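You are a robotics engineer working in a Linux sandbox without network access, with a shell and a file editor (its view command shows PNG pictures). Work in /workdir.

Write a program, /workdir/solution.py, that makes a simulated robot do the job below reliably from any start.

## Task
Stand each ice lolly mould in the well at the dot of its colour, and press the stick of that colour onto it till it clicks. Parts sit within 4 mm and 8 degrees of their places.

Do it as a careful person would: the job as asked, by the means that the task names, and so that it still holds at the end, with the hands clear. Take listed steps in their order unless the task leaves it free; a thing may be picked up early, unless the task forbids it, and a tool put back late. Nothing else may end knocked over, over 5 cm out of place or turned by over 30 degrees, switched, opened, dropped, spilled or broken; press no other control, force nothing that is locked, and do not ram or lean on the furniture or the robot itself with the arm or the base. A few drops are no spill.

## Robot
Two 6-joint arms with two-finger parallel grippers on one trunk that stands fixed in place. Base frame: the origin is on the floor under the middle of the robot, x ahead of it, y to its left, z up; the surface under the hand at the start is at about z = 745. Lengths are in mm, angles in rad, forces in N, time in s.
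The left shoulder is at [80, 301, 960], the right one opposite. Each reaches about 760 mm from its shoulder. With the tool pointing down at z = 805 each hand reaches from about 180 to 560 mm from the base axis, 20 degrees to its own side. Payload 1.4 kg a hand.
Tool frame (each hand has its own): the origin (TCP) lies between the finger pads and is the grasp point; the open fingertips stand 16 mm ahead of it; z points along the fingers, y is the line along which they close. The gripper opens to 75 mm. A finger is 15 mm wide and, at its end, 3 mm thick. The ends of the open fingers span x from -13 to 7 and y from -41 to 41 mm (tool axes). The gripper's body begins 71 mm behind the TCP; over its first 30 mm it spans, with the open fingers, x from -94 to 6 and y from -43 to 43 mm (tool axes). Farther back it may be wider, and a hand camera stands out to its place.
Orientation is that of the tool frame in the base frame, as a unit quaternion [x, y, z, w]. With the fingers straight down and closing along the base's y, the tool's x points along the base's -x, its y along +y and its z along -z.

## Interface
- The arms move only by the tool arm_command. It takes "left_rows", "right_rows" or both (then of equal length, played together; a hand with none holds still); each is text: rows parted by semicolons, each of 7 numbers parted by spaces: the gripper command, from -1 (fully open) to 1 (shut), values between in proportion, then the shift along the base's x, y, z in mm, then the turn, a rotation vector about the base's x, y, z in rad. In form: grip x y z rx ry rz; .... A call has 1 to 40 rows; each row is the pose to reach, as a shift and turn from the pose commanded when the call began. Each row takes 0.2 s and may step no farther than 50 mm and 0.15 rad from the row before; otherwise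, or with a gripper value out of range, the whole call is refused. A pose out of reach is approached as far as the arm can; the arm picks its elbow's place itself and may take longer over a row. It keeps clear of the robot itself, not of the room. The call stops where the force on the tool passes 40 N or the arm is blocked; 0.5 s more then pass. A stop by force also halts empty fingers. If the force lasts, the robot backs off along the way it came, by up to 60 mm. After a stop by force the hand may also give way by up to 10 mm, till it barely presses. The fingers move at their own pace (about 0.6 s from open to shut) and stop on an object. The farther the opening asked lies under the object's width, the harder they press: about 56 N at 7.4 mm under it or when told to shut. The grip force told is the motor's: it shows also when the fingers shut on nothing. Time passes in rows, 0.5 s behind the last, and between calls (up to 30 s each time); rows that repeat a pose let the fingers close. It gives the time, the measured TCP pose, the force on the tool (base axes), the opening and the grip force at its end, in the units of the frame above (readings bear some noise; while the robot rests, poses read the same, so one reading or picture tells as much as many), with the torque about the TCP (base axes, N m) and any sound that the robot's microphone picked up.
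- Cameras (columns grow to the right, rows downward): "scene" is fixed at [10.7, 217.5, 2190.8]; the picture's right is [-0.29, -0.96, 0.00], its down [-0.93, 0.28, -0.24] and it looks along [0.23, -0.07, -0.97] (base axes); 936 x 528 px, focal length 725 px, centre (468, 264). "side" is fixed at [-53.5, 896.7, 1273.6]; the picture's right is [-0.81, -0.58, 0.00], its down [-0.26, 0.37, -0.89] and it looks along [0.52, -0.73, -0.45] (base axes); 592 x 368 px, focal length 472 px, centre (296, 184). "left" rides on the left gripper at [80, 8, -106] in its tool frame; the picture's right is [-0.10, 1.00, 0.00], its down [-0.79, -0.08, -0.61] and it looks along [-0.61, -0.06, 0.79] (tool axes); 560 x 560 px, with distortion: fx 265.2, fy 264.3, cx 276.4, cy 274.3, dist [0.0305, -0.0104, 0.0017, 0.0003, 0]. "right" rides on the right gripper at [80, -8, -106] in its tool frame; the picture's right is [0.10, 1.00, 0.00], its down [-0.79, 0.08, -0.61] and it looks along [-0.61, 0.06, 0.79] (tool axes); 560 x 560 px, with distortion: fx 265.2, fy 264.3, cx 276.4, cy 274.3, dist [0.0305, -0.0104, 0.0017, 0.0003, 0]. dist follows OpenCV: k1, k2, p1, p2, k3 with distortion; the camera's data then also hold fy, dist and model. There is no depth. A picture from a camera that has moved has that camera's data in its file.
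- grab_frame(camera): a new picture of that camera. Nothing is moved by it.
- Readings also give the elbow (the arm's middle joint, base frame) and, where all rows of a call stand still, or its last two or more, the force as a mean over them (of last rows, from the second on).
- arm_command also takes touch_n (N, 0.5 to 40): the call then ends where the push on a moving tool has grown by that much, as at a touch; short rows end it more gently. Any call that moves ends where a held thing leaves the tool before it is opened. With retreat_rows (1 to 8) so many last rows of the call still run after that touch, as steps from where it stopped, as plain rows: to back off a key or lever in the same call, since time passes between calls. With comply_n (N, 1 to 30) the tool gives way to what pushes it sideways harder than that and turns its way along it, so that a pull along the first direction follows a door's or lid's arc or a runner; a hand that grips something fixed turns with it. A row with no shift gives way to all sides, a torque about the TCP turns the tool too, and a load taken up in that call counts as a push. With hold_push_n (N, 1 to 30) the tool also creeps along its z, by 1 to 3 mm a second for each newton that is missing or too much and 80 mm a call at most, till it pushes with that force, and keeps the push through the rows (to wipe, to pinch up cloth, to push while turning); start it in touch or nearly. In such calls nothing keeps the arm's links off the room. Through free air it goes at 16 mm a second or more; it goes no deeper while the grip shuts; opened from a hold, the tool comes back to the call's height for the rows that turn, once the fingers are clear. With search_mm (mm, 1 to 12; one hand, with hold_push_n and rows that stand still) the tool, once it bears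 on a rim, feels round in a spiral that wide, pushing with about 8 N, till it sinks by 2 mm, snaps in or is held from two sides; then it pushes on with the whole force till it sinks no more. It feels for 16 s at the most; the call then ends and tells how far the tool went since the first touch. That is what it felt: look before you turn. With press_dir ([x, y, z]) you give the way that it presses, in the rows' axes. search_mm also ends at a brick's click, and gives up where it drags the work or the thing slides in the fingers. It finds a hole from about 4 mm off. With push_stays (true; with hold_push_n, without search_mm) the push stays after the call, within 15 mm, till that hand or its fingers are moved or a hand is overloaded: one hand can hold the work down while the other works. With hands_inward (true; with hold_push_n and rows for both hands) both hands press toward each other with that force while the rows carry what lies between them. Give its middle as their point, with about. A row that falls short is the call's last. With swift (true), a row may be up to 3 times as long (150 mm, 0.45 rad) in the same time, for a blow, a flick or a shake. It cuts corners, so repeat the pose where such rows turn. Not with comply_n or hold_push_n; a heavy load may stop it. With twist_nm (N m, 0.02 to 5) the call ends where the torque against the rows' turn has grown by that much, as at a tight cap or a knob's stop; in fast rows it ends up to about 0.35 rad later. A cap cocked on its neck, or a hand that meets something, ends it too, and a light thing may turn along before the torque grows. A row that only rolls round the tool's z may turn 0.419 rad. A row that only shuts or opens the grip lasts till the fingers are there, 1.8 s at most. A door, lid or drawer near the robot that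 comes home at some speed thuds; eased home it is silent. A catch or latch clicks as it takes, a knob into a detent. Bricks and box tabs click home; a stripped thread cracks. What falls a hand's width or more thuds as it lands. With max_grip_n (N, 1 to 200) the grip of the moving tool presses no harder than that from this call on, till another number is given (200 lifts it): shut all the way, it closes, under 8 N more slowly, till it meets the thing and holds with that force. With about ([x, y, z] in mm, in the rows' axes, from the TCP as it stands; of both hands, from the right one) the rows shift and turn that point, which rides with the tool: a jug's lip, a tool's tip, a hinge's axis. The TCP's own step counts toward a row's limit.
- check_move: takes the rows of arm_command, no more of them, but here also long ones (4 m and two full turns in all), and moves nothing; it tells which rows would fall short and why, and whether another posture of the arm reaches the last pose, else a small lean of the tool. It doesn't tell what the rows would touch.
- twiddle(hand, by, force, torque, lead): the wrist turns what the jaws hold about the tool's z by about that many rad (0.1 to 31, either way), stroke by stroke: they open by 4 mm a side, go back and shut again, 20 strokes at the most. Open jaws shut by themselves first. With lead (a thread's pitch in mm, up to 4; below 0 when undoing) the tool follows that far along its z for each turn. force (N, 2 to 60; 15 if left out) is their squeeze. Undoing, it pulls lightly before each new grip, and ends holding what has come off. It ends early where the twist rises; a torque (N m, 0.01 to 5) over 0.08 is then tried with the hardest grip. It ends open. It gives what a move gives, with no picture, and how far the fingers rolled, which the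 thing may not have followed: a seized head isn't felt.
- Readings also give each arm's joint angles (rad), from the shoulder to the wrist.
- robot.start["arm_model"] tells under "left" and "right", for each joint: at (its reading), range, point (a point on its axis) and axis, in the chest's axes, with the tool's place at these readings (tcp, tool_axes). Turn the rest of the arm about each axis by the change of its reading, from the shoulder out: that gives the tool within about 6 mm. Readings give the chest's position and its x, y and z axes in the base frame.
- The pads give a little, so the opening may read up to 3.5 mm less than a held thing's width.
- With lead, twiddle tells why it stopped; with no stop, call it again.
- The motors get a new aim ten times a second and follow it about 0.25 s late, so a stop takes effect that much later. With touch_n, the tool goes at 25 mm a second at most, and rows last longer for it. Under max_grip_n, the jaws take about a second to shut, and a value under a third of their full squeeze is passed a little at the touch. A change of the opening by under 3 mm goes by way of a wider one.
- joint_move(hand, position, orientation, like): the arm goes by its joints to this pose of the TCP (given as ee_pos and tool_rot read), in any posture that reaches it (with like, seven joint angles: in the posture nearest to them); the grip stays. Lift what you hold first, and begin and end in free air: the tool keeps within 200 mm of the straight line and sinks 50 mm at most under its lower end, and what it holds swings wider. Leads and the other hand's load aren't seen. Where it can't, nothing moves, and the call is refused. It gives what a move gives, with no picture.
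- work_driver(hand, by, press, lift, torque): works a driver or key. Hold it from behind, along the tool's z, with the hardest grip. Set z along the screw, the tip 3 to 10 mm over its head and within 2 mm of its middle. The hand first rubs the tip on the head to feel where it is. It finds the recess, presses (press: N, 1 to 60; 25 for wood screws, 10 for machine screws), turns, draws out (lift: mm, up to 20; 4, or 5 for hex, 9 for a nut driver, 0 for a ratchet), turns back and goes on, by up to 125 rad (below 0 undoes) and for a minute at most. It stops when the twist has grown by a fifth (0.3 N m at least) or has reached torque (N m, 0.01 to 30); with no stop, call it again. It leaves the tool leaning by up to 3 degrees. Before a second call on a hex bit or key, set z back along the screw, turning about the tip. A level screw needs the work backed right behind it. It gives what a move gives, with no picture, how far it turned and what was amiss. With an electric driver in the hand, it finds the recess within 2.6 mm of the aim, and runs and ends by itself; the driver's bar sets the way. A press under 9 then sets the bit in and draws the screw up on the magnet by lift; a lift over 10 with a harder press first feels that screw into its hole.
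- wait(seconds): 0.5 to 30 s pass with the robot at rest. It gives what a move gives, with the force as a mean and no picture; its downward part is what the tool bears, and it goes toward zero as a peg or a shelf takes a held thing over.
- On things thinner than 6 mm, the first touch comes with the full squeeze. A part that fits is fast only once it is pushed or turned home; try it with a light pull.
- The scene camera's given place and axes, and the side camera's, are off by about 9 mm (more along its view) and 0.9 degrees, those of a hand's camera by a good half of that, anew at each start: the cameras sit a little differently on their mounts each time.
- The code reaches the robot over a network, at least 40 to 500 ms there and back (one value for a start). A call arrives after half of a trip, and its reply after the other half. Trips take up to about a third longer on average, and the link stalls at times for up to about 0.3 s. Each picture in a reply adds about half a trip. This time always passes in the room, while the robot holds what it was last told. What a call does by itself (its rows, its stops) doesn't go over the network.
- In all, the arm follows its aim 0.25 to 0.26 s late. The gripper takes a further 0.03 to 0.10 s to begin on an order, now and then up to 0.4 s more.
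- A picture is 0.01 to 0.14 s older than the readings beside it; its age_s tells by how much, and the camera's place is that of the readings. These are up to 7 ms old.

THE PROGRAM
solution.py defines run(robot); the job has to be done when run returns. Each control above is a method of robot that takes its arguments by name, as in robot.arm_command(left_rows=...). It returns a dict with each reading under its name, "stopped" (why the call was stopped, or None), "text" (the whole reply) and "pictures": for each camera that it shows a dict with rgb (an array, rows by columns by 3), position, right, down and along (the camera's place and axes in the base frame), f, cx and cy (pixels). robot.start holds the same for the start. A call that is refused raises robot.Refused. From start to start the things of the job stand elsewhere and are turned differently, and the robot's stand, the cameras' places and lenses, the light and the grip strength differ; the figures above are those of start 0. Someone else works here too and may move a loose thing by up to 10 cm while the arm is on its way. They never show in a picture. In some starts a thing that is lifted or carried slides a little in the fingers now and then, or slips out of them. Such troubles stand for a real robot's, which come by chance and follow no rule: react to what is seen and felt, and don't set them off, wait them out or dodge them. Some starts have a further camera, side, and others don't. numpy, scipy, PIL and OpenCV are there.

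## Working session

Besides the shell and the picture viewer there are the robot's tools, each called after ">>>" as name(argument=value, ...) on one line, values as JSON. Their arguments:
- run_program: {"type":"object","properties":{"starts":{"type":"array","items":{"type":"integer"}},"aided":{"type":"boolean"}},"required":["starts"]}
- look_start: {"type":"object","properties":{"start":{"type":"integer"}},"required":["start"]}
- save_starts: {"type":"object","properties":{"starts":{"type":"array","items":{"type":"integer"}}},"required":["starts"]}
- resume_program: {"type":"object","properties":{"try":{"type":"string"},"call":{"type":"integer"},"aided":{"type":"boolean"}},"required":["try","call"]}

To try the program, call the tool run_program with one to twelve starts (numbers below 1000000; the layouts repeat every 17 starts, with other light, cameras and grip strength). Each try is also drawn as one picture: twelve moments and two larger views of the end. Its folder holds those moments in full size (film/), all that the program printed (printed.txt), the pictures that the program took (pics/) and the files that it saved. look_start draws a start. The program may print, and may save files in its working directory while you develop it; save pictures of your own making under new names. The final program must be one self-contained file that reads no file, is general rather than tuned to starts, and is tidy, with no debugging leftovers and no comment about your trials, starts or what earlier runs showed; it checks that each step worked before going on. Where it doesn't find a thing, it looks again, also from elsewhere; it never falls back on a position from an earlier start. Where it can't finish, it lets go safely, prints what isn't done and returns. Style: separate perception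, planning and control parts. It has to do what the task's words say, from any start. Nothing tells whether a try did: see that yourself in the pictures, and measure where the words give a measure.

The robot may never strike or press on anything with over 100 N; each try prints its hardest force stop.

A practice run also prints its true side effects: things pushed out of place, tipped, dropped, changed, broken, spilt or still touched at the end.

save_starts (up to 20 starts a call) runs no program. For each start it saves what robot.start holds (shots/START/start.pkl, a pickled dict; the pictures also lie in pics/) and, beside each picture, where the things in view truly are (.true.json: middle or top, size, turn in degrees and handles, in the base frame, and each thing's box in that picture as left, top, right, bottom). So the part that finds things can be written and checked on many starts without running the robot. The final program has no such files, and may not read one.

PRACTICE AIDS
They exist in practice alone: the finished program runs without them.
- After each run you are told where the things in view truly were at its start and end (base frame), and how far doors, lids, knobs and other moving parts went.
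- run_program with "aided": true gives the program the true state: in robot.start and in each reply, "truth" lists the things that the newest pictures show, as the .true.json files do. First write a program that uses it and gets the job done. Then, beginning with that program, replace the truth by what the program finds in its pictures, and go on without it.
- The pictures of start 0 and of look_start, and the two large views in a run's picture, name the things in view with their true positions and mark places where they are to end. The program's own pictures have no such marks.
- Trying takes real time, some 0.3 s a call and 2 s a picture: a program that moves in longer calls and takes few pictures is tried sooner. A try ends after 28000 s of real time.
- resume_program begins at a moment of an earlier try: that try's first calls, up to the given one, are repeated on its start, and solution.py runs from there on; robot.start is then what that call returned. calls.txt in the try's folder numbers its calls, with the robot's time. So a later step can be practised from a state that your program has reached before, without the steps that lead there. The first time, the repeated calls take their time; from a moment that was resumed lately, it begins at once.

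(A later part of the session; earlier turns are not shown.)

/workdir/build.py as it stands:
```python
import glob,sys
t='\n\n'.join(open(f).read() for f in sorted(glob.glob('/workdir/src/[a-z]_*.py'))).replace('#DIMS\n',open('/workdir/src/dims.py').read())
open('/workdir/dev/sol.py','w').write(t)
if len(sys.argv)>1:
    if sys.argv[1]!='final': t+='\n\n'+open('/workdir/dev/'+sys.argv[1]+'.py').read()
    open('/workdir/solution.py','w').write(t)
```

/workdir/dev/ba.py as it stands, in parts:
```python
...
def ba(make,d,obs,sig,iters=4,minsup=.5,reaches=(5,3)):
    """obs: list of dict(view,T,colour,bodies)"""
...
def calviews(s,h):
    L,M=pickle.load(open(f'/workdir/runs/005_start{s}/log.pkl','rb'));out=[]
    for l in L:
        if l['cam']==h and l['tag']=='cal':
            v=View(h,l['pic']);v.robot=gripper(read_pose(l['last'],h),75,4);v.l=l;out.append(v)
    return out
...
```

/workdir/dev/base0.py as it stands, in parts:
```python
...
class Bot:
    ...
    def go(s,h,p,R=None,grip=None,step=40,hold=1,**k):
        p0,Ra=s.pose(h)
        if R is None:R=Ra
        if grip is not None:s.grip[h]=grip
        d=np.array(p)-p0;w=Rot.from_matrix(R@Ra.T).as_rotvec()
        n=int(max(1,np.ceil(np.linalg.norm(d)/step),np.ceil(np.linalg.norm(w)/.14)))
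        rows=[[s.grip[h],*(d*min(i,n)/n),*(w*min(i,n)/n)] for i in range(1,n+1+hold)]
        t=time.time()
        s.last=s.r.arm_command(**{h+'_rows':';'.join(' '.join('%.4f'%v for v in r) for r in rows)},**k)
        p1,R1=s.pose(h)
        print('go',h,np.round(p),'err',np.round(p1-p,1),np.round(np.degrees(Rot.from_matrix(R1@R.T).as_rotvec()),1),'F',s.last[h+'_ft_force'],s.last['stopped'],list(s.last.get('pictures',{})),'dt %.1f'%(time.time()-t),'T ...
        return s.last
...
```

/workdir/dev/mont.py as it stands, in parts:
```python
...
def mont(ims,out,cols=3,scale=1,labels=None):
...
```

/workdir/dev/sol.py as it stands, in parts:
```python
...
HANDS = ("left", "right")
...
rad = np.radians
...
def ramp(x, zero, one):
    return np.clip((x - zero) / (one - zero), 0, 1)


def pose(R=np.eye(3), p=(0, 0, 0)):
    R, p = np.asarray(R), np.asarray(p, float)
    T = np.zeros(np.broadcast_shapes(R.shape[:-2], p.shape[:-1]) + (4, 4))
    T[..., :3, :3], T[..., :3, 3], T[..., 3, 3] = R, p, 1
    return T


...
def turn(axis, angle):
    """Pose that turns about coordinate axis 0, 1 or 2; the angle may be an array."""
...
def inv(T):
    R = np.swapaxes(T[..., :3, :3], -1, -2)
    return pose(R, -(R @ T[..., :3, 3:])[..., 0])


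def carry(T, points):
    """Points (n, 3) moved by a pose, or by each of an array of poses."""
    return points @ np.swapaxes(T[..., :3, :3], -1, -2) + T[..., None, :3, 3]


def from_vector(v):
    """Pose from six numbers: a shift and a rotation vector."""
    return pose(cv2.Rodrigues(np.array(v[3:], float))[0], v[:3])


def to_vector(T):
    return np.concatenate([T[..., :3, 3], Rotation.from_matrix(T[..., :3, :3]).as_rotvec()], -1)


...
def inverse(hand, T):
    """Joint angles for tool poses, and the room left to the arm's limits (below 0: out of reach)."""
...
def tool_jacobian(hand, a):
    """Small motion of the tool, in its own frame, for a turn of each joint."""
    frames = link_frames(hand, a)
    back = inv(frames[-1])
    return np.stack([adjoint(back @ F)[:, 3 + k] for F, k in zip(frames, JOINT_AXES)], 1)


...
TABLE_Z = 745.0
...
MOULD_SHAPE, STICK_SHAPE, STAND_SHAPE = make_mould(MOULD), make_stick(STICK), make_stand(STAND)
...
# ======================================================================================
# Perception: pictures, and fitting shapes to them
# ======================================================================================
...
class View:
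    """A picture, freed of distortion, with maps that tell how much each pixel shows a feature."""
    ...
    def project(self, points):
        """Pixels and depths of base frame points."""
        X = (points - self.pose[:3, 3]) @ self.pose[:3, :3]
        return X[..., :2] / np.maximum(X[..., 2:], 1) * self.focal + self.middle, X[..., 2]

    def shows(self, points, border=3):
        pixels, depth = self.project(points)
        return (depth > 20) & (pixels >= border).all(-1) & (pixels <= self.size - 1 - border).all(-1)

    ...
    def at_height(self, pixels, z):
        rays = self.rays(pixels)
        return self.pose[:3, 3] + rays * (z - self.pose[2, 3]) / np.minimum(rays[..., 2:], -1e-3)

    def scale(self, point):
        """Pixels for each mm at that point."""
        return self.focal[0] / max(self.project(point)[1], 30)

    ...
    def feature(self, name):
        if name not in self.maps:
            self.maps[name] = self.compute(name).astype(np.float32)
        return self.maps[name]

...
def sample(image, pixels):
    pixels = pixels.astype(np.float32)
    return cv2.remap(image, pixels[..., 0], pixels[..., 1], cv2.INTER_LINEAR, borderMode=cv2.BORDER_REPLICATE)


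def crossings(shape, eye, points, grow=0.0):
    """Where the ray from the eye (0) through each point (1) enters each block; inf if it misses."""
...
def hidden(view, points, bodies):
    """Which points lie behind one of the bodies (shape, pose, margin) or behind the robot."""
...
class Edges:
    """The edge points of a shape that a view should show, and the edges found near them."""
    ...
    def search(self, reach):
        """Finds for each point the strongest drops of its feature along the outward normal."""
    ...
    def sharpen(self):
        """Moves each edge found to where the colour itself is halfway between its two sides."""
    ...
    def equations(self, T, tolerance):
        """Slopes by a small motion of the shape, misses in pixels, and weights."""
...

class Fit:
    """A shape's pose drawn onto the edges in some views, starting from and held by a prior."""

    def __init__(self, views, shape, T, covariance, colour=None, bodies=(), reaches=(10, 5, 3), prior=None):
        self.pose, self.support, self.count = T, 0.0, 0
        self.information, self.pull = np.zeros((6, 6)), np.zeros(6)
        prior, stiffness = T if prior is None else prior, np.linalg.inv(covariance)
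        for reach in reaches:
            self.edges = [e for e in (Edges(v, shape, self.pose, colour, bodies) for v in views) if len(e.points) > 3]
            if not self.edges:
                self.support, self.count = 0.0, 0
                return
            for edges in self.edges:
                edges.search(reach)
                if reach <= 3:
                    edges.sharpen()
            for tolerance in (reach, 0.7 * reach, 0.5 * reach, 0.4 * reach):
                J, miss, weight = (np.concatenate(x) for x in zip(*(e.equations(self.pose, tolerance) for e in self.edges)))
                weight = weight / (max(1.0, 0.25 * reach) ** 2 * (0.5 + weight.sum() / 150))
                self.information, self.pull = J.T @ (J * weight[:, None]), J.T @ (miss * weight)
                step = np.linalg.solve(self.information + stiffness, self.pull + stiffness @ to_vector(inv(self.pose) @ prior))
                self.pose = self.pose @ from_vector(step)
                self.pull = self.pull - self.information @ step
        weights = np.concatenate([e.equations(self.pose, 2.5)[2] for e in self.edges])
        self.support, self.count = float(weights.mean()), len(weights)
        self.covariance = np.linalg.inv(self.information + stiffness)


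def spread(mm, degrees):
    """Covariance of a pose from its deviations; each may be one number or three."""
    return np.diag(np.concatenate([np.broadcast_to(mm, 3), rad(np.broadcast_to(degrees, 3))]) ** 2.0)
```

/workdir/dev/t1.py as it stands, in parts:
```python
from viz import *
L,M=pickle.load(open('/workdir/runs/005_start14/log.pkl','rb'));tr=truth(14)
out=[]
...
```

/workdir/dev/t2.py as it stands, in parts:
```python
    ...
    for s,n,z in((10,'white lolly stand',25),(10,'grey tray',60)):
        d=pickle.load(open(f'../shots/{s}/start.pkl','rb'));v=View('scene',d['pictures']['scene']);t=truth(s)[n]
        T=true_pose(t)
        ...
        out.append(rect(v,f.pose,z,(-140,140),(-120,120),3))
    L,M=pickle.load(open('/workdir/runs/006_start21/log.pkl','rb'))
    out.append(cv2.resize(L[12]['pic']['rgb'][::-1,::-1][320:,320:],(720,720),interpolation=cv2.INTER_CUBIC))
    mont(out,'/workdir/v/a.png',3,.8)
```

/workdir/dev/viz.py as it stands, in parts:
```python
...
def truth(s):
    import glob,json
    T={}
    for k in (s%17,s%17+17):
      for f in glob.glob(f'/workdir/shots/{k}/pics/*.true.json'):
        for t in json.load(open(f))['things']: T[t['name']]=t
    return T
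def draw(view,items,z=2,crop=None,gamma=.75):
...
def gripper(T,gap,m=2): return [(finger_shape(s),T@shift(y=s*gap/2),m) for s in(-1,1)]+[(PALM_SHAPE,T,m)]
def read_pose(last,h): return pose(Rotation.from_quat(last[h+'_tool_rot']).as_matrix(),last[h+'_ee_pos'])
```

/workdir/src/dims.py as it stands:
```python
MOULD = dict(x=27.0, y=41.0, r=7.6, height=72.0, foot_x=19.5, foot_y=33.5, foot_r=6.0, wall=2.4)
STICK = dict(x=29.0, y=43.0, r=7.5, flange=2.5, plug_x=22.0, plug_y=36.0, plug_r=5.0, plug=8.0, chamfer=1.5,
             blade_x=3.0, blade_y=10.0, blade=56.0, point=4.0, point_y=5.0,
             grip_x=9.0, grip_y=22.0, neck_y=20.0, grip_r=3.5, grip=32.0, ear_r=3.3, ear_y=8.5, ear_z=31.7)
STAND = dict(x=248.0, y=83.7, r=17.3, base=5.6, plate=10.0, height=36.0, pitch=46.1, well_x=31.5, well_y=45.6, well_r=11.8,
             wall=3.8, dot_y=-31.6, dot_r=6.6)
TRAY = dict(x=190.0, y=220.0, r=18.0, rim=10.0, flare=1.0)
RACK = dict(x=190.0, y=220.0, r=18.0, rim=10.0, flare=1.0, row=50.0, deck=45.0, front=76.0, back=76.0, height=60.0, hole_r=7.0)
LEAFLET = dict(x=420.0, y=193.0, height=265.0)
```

```bash
cd /workdir
python3 - <<'E'
s=open('src/c_vision.py').read()
a=s.index('class Fit:');b=s.index('def spread')
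s=s[:a]+'''class Fit:
    """A shape's pose drawn onto the edges in some views, starting from T and held by a prior.

    Blur and glare make a thing look a little thicker or thinner, so each kind of edge may swell.
    """

    SWELL = 0.35

    def __init__(self, views, shape, T, covariance, colour=None, bodies=(), reaches=(10, 5, 3), prior=None):
        self.pose, self.support, self.count = T, 0.0, 0
        self.information, self.pull = np.zeros((6, 6)), np.zeros(6)
        prior, stiffness = T if prior is None else prior, np.linalg.inv(covariance)
        for reach in reaches:
            self.edges = [e for e in (Edges(v, shape, self.pose, colour, bodies) for v in views) if len(e.points) > 3]
            if not self.edges:
                return
            for edges in self.edges:
                edges.search(reach)
                if reach <= 3:
                    edges.sharpen()
            shading = np.concatenate([e.features == "light" for e in self.edges])
            for tolerance in (reach, 0.7 * reach, 0.5 * reach, 0.4 * reach):
                J, miss, weight = (np.concatenate(x) for x in zip(*(e.equations(self.pose, tolerance) for e in self.edges)))
                weight = weight / (max(1.0, 0.25 * reach) ** 2 * (0.5 + weight.sum() / 150))
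                J = np.c_[J, shading, ~shading]
                H, g = J.T @ (J * weight[:, None]), J.T @ (miss * weight)
                swell = H[:6, 6:] / (np.diag(H)[6:] + self.SWELL ** -2)
                self.information, self.pull = H[:6, :6] - swell @ H[6:, :6], g[:6] - swell @ g[6:]
                step = np.linalg.solve(self.information + stiffness, self.pull + stiffness @ to_vector(inv(self.pose) @ prior))
                self.pose = self.pose @ from_vector(step)
                self.pull = self.pull - self.information @ step
        weights = np.concatenate([e.equations(self.pose, 2.5)[2] for e in self.edges])
        self.support, self.count = float(weights.mean()), len(weights)
        self.covariance = np.linalg.inv(self.information + stiffness)


'''+s[b:]+'''

def paint(canvas, outlines):
    """Fills the convex hull of each set of pixels."""
    for pixels in outlines:
        hull = cv2.convexHull(np.clip(pixels * 16, -1e6, 1e6).astype(np.int32))
        cv2.fillConvexPoly(canvas, hull, 1, cv2.LINE_8, 4)
    return canvas


def footprint(view, bodies):
    """Mask of the pixels that the bodies cover."""
    canvas = np.zeros(view.size[::-1], np.uint8)
    for shape, T, _ in bodies:
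        seen = (view.project(carry(T, block.corners)) for block in shape.blocks)
        paint(canvas, [pixels for pixels, depth in seen if depth.min() > 10])
    return canvas


class Overlap:
    """How well a shape at a pose covers the pixels of its colour; areas are in square mm."""

    def __init__(self, view, shape, T, colour, bodies, twins):
        centre = carry(T, shape.centre[None])[0]
        middle, depth = view.project(centre)
        self.hit = self.miss = self.stray = 0.0
        if depth < 40:
            return
        cell = max(1.0, 1.5 * view.scale(centre))
        corners = view.project(carry(T, shape.corners))[0]
        low = np.maximum(corners.min(0) - 14 * cell, 0)
        high = np.minimum(corners.max(0) + 14 * cell, view.size - 1)
        if (high - low < 2 * cell).any():
            return
        grid = np.stack(np.meshgrid(*(np.arange(a, b, cell) for a, b in zip(low, high))), -1)
        coloured = sample(view.feature(colour), grid)
        canvas = np.zeros(coloured.shape, np.uint8)
        paint(canvas, [(view.project(carry(T, b.corners))[0] - low) / cell for b in shape.blocks])
        eye = view.pose[:3, 3]
        rays = view.rays(grid[canvas > 0])
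        local = carry(inv(T), np.vstack([eye, eye + rays]))
        entry = crossings(shape, local[0], local[1:]).min(1)
        on = np.isfinite(entry)
        visible = ~hidden(view, eye + rays[on] * entry[on, None], bodies)
        inside = coloured[canvas > 0][on]
        near = cv2.dilate(canvas, np.ones((3, 3), np.uint8)) > 0
        for twin, twin_pose, _ in twins:
            other = paint(np.zeros_like(canvas), [(view.project(carry(twin_pose, b.corners))[0] - low) / cell for b in twin.blocks])
            near |= cv2.dilate(other, np.ones((5, 5), np.uint8)) > 0
        area = (cell / view.scale(centre)) ** 2
        self.hit = area * float((inside * np.where(visible, 1, 0.6)).sum())
        self.miss = area * float(ramp(inside[visible], 0.6, 0).sum())
        self.stray = area * float(ramp(coloured[~near], 0.4, 1).sum())

    @property
    def filled(self):
        return self.hit / (self.hit + self.miss + 1)

    @property
    def share(self):
        return self.hit / (self.hit + self.miss + self.stray + 1)


def patches(view, colour, excluded):
    """Middles of the patches of a colour, largest first, as pixels."""
    mask = ((view.feature(colour) > 0.5) & (excluded == 0)).astype(np.uint8)
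    _, _, stats, middles = cv2.connectedComponentsWithStats(cv2.morphologyEx(mask, cv2.MORPH_CLOSE, np.ones((3, 3), np.uint8)))
    found = []
    for area, middle in zip(stats[1:, cv2.CC_STAT_AREA], middles[1:]):
        point = view.at_height(middle, TABLE_Z + 25)
        if 130 < point[0] < 900 and abs(point[1]) < 900 and area / view.scale(point) ** 2 > 35:
            found.append((area / view.scale(point) ** 2, middle))
    return [middle for _, middle in sorted(found, key=lambda f: -f[0])]


def match_outlines(view, shape, rests, pixel, weights, count):
    """The best poses for a shape near a pixel, out of resting poses that may slide sideways."""
    heights = carry(rests, shape.centre[None])[:, 0, 2]
    anchors = np.array([view.at_height(pixel, z) for z in heights])
    poses = rests.copy()
    poses[:, :2, 3] += anchors[:, :2] - carry(rests, shape.centre[None])[:, 0, :2]
    cell = max(1.0, 2.0 * view.scale(anchors[0]))
    blocks = [(view.project(carry(poses, b.corners))[0] - pixel) / cell for b in shape.blocks if b.radius > 7]
    half = int(min(max(np.abs(b).max() for b in blocks) + 1, 60))
    slide = int(42 * view.scale(anchors[0]) / cell)
    steps = np.arange(-half - slide, half + slide + 1) * cell
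    grid = (np.stack(np.meshgrid(steps, steps), -1) + pixel).astype(np.float32)
    field = cv2.remap(weights, grid[..., 0], grid[..., 1], cv2.INTER_LINEAR, borderValue=-0.2)
    scores = []
    for k in range(len(poses)):
        template = paint(np.zeros((2 * half + 1,) * 2, np.float32), [b[k] + half for b in blocks])
        _, score, _, place = cv2.minMaxLoc(cv2.matchTemplate(field, template, cv2.TM_CCORR))
        poses[k, :3, 3] += view.at_height(pixel + (np.array(place) - slide) * cell, heights[k]) - anchors[k]
        scores.append(score)
    chosen = []
    for k in np.argsort(scores)[::-1]:
        if all(abs(poses[k, :3, 2] @ T[:3, 2]) < 0.93 or poses[k, :3, 2] @ T[:3, 2] < 0 or abs(poses[k, :3, 0] @ T[:3, 0]) < 0.85 for T in chosen):
            chosen.append(poses[k])
            if len(chosen) == count:
                break
    return chosen


def resting_poses(shape, attitudes):
    """Poses at the origin for each (tilt, roll, height of the lowest point) and every 15 degrees of yaw."""
    poses = []
    for tilt, roll, lowest in attitudes:
        T = turn(1, rad(tilt)) @ turn(2, rad(roll))
        T[2, 3] = TABLE_Z + lowest - carry(T, shape.corners)[:, 2].min()
        poses.append(turn(2, rad(np.arange(0, 360 if tilt % 180 else 180, 15))) @ T)
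    return np.concatenate(poses)


def scan_table(view, feature, inside, outside, yaws, count, xs=(260, 760), ys=(-620, 720), step=12):
    """The best poses on the table at which one set of points shows a feature and another doesn't."""
    image = cv2.blur(view.feature(feature), (3, 3))
    places = np.stack(np.meshgrid(np.arange(*xs, step), np.arange(*ys, step), [TABLE_Z]), -1).reshape(-1, 3)
    scores = []
    for yaw in yaws:
        pixels = view.project(places[:, None] + carry(turn(2, yaw), np.vstack([inside, outside])))[0].astype(np.float32)
        values = cv2.remap(image, pixels[..., 0], pixels[..., 1], cv2.INTER_LINEAR, borderValue=0.45)
        scores.append(values[:, :len(inside)].mean(1) - values[:, len(inside):].mean(1))
    scores, found = np.array(scores), []
    for _ in range(count):
        i, j = np.unravel_index(scores.argmax(), scores.shape)
        found.append((pose(p=places[j]) @ turn(2, yaws[i]), float(scores[i, j])))
        scores[np.ix_(np.abs(np.sin(yaws - yaws[i])) < 0.4, np.linalg.norm(places - places[j], axis=1) < 45)] = -1
    return found
'''
open('src/c_vision.py','w').write(s)
E
python3 build.py; cd dev; cat > t5.py <<'E'
from ba import *
# joint stiffness
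X=[];Y=[]
for r in('005_start0','005_start14','006_start21'):
    L,M=pickle.load(open(f'/workdir/runs/{r}/log.pkl','rb'))
    for m in M:
        h=m['h'];T=read_pose(m['last'],h);a=inverse(h,T)[0]
        w=np.r_[T[:3,:3].T@m['last'][h+'_ft_force'],1000*T[:3,:3].T@m['last'][h+'_torque']]
        X.append(inverse(h,m['cmd'])[0]-a);Y.append(tool_jacobian(h,a).T@w/1000)
X=np.array(X);Y=np.array(Y)
for j in range(6): k=np.polyfit(X[:,j],Y[:,j],1);print(j,k,np.std(Y[:,j]-np.polyval(k,X[:,j])),Y[:,j].std())
for h in HANDS:
    V=[]
    for s in range(34):
        d=pickle.load(open(f'../shots/{s}/start.pkl','rb'));V.append(to_vector(inv(read_pose(d,h))@View(h,d['pictures'][h]).pose))
    print(np.mean(V,0)*[1,1,1,1000,1000,1000],np.std(V,0)*[1,1,1,1000,1000,1000])
ATT=[(0,0,12),(76,0,2),(91,0,3),(106,0,2),(120,0,2),(150,0,6),(73,90,2),(95,90,3),(112,90,2),(100,45,2),(100,135,2)]
rests=resting_poses(STICK_SHAPE,ATT);obs=[]
def views():
    for l in pickle.load(open('/workdir/runs/004_start0/log.pkl','rb'))[:11]:
        if l['cam']=='right': v=View('right',l['reply']['pictures']['right']);v.robot=gripper(read_pose(l['last'],'right'),75,4);yield 0,v
    for s in(0,14,17):
        for v in calviews(s,'right'): yield s,v
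for s,v in views():
    for n,t in truth(s).items():
        c=np.array(t['centre'])
        if 'stick' in n and (n.split()[0] in('green','red') or s!=14 and 'yellow' in n) and t['tilt'] and v.shows(c,40) and v.scale(c)>1.3:
            col=n.split()[0];P=patches(v,col,np.zeros((560,560),'u1'));P=[p for p in P if np.linalg.norm(v.at_height(p,c[2])-c)<40]
            if not P: continue
            t0=time.time();H=match_outlines(v,STICK_SHAPE,rests,P[0],2*v.feature(col)-1,5);t1=time.time()
            F=[Fit([v],STICK_SHAPE,T,spread(10,20),col,reaches=(12,6,3,3)) for T in H];O=[Overlap(v,STICK_SHAPE,f.pose,col,[],[]) for f in F];k=np.argmax([o.share*f.support for o,f in zip(O,F)])
            if O[k].share>.88 and F[k].count>100: obs.append(dict(view=v,T=F[k].pose,colour=col))
print(len(obs),t1-t0,time.time()-t1)
d=STICK
for k in range(3): d=ba(make_stick,d,obs,dict(x=.3,y=.2),5,.75)
obs.sort(key=lambda o:-o['view'].scale(o['T'][:3,3]))
mont([cv2.resize(draw(o['view'],[o['fit']],4,(o['view'].project(o['T'][:3,3]-10*o['T'][:3,2])[0],50*o['view'].scale(o['T'][:3,3]))),(480,480),interpolation=cv2.INTER_AREA) for o in obs[:16:2]],'/workdir/v/a.png',4)
E
time python3 t5.py
```

```text
0 [-26.48   0.  ] 0.24151195839756778 0.26933607872591936
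1 [5.61 0.03] 0.21862869338317759 0.22714545925116192
2 [-26.12   0.  ] 0.305968950303638 0.41373530552083243
3 [10.91  0.03] 0.26543079469292064 0.2802447362849181
4 [0.89 0.  ] 0.08742794921106543 0.08763827902540679
5 [-1.89 -0.  ] 0.04340009965516364 0.045242892120554275
[  79.52    7.71 -105.31 -496.79 -547.47 1602.15] [0.82 0.5  0.87 1.53 1.45 1.06]
[  79.63   -7.85 -106.04 -533.43 -483.77 1414.96] [0.75 0.81 0.18 1.15 1.3  0.92]
23 0.18099164962768555 0.06596112251281738
21 sup 0.83 rms 0.57 {'x': 29.13, 'y': 42.93, 'r': 8.84, 'flange': 2.26, 'plug_x': 22.37, 'plug_y': 35.97, 'plug_r': 6.94, 'plug': 6.19, 'chamfer': 1.82, 'blade_x': 3.76, 'blade_y': 11.51, 'blade': 54.62, 'point': 3.87, 'point_y': 7.69, 'grip_x': 11.4, 'grip_y': 23.82, 'neck_y': 18.94, 'grip_r': 3.84, 'grip': 36.19, 'ear_r': 6.01, 'ear_y': 6.7, 'ear_z': 34.08}
23 sup 0.91 rms 0.37 {'x': 29.17, 'y': 42.91, 'r': 8.61, 'flange': 2.72, 'plug_x': 21.87, 'plug_y': 34.99, 'plug_r': 5.6, 'plug': 6.08, 'chamfer': 1.58, 'blade_x': 3.66, 'blade_y': 11.84, 'blade': 54.62, 'point': 3.92, 'point_y': 7.69, 'grip_x': 10.97, 'grip_y': 23.92, 'neck_y': 18.79, 'grip_r': 2.78, 'grip': 37.48, 'ear_r': 5.02, 'ear_y': 8.4, 'ear_z': 35.56}
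23 sup 0.91 rms 0.37 {'x': 29.16, 'y': 42.91, 'r': 8.59, 'flange': 2.74, 'plug_x': 21.72, 'plug_y': 34.79, 'plug_r': 5.27, 'plug': 6.03, 'chamfer': 1.47, 'blade_x': 3.66, 'blade_y': 11.85, 'blade': 54.64, 'point': 3.92, 'point_y': 7.68, 'grip_x': 10.62, 'grip_y': 23.82, 'neck_y': 18.68, 'grip_r': 2.38, 'grip': 37.67, 'ear_r': 4.85, 'ear_y': 8.58, 'ear_z': 35.78}
real	0m25.744s
user	0m23.980s
sys	0m1.184s
```

View /workdir/v/a.png

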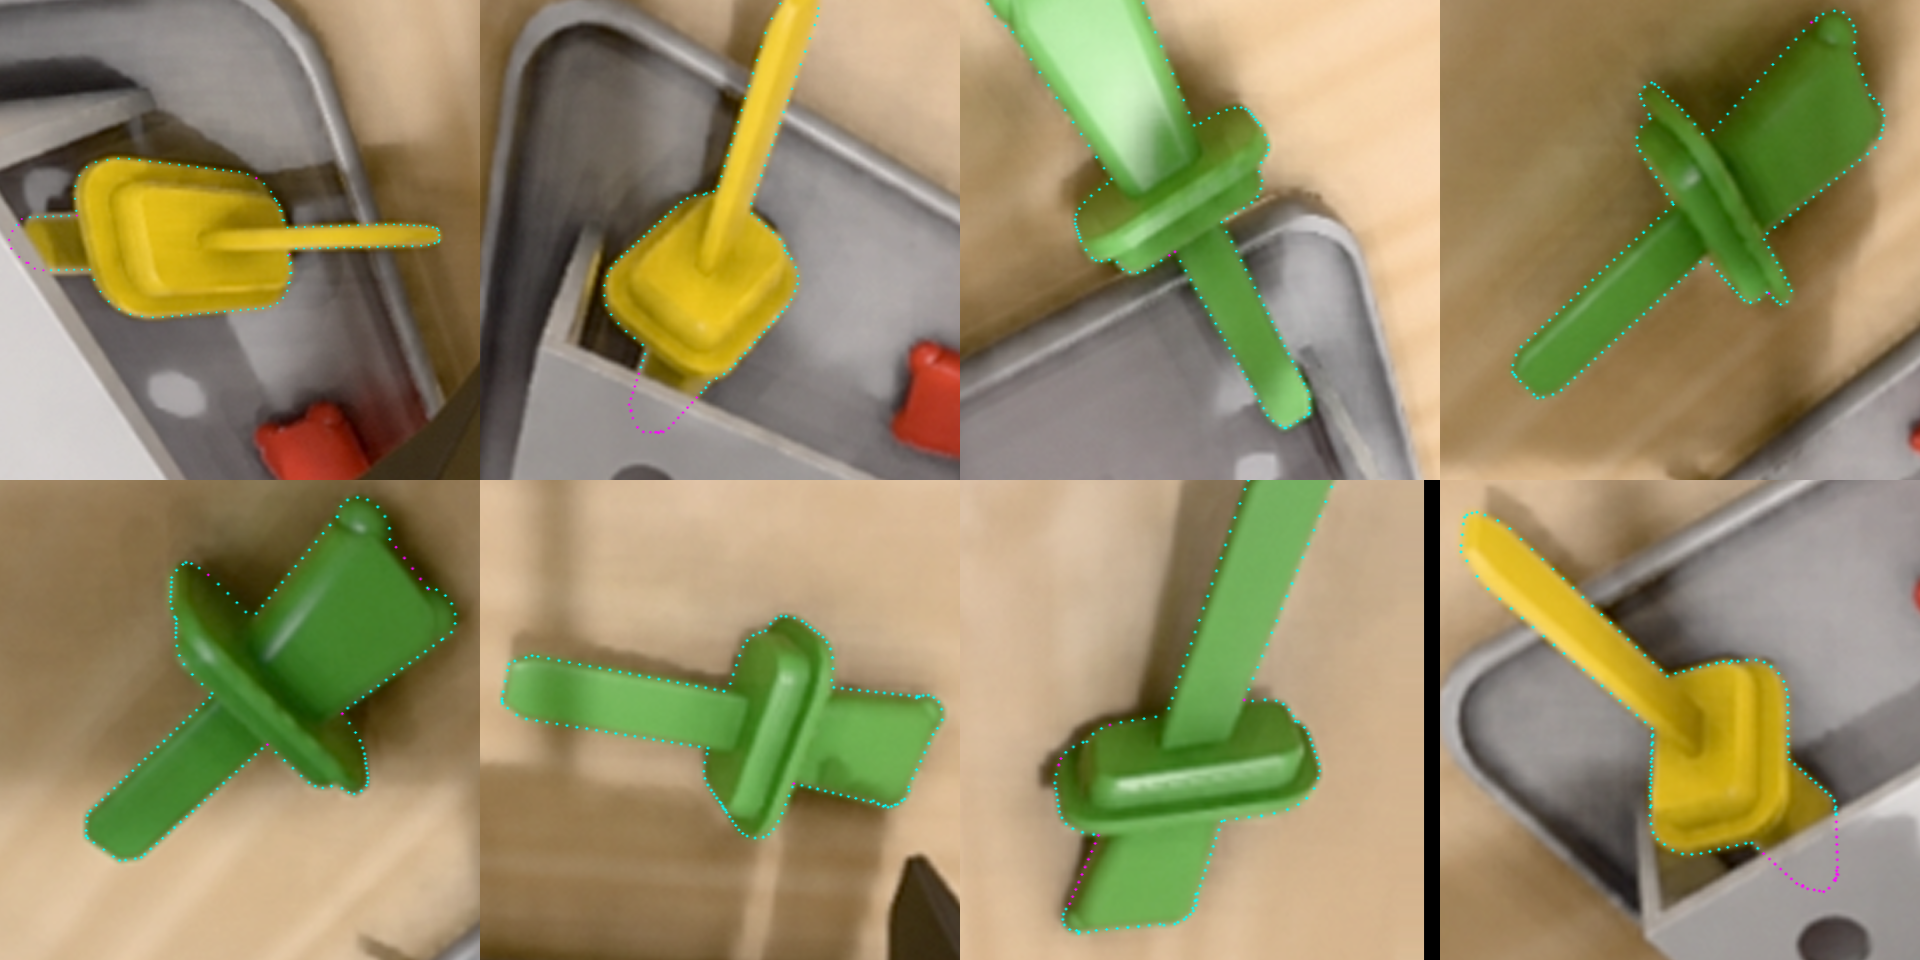

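```bash
cd /workdir; ls; wc -l src/* dev/*.py; cat build.py
```

```text
build.py
dev
dump.py
kin0.py
pics
runs
shots
solution.py
src
start0
v
  149 src/a_geometry.py
  178 src/b_shapes.py
  367 src/c_vision.py
    9 src/dims.py
   36 dev/ba.py
   33 dev/base0.py
   35 dev/bot1.py
   48 dev/kin.py
   11 dev/mont.py
  706 dev/sol.py
   12 dev/t1.py
   20 dev/t2.py
   26 dev/t3.py
   32 dev/t4.py
   37 dev/t5.py
   39 dev/viz.py
 1738 total
import glob,sys
t='\n\n'.join(open(f).read() for f in sorted(glob.glob('/workdir/src/[a-z]_*.py'))).replace('#DIMS\n',open('/workdir/src/dims.py').read())
open('/workdir/dev/sol.py','w').write(t)
if len(sys.argv)>1:
    if sys.argv[1]!='final': t+='\n\n'+open('/workdir/dev/'+sys.argv[1]+'.py').read()
    open('/workdir/solution.py','w').write(t)
```

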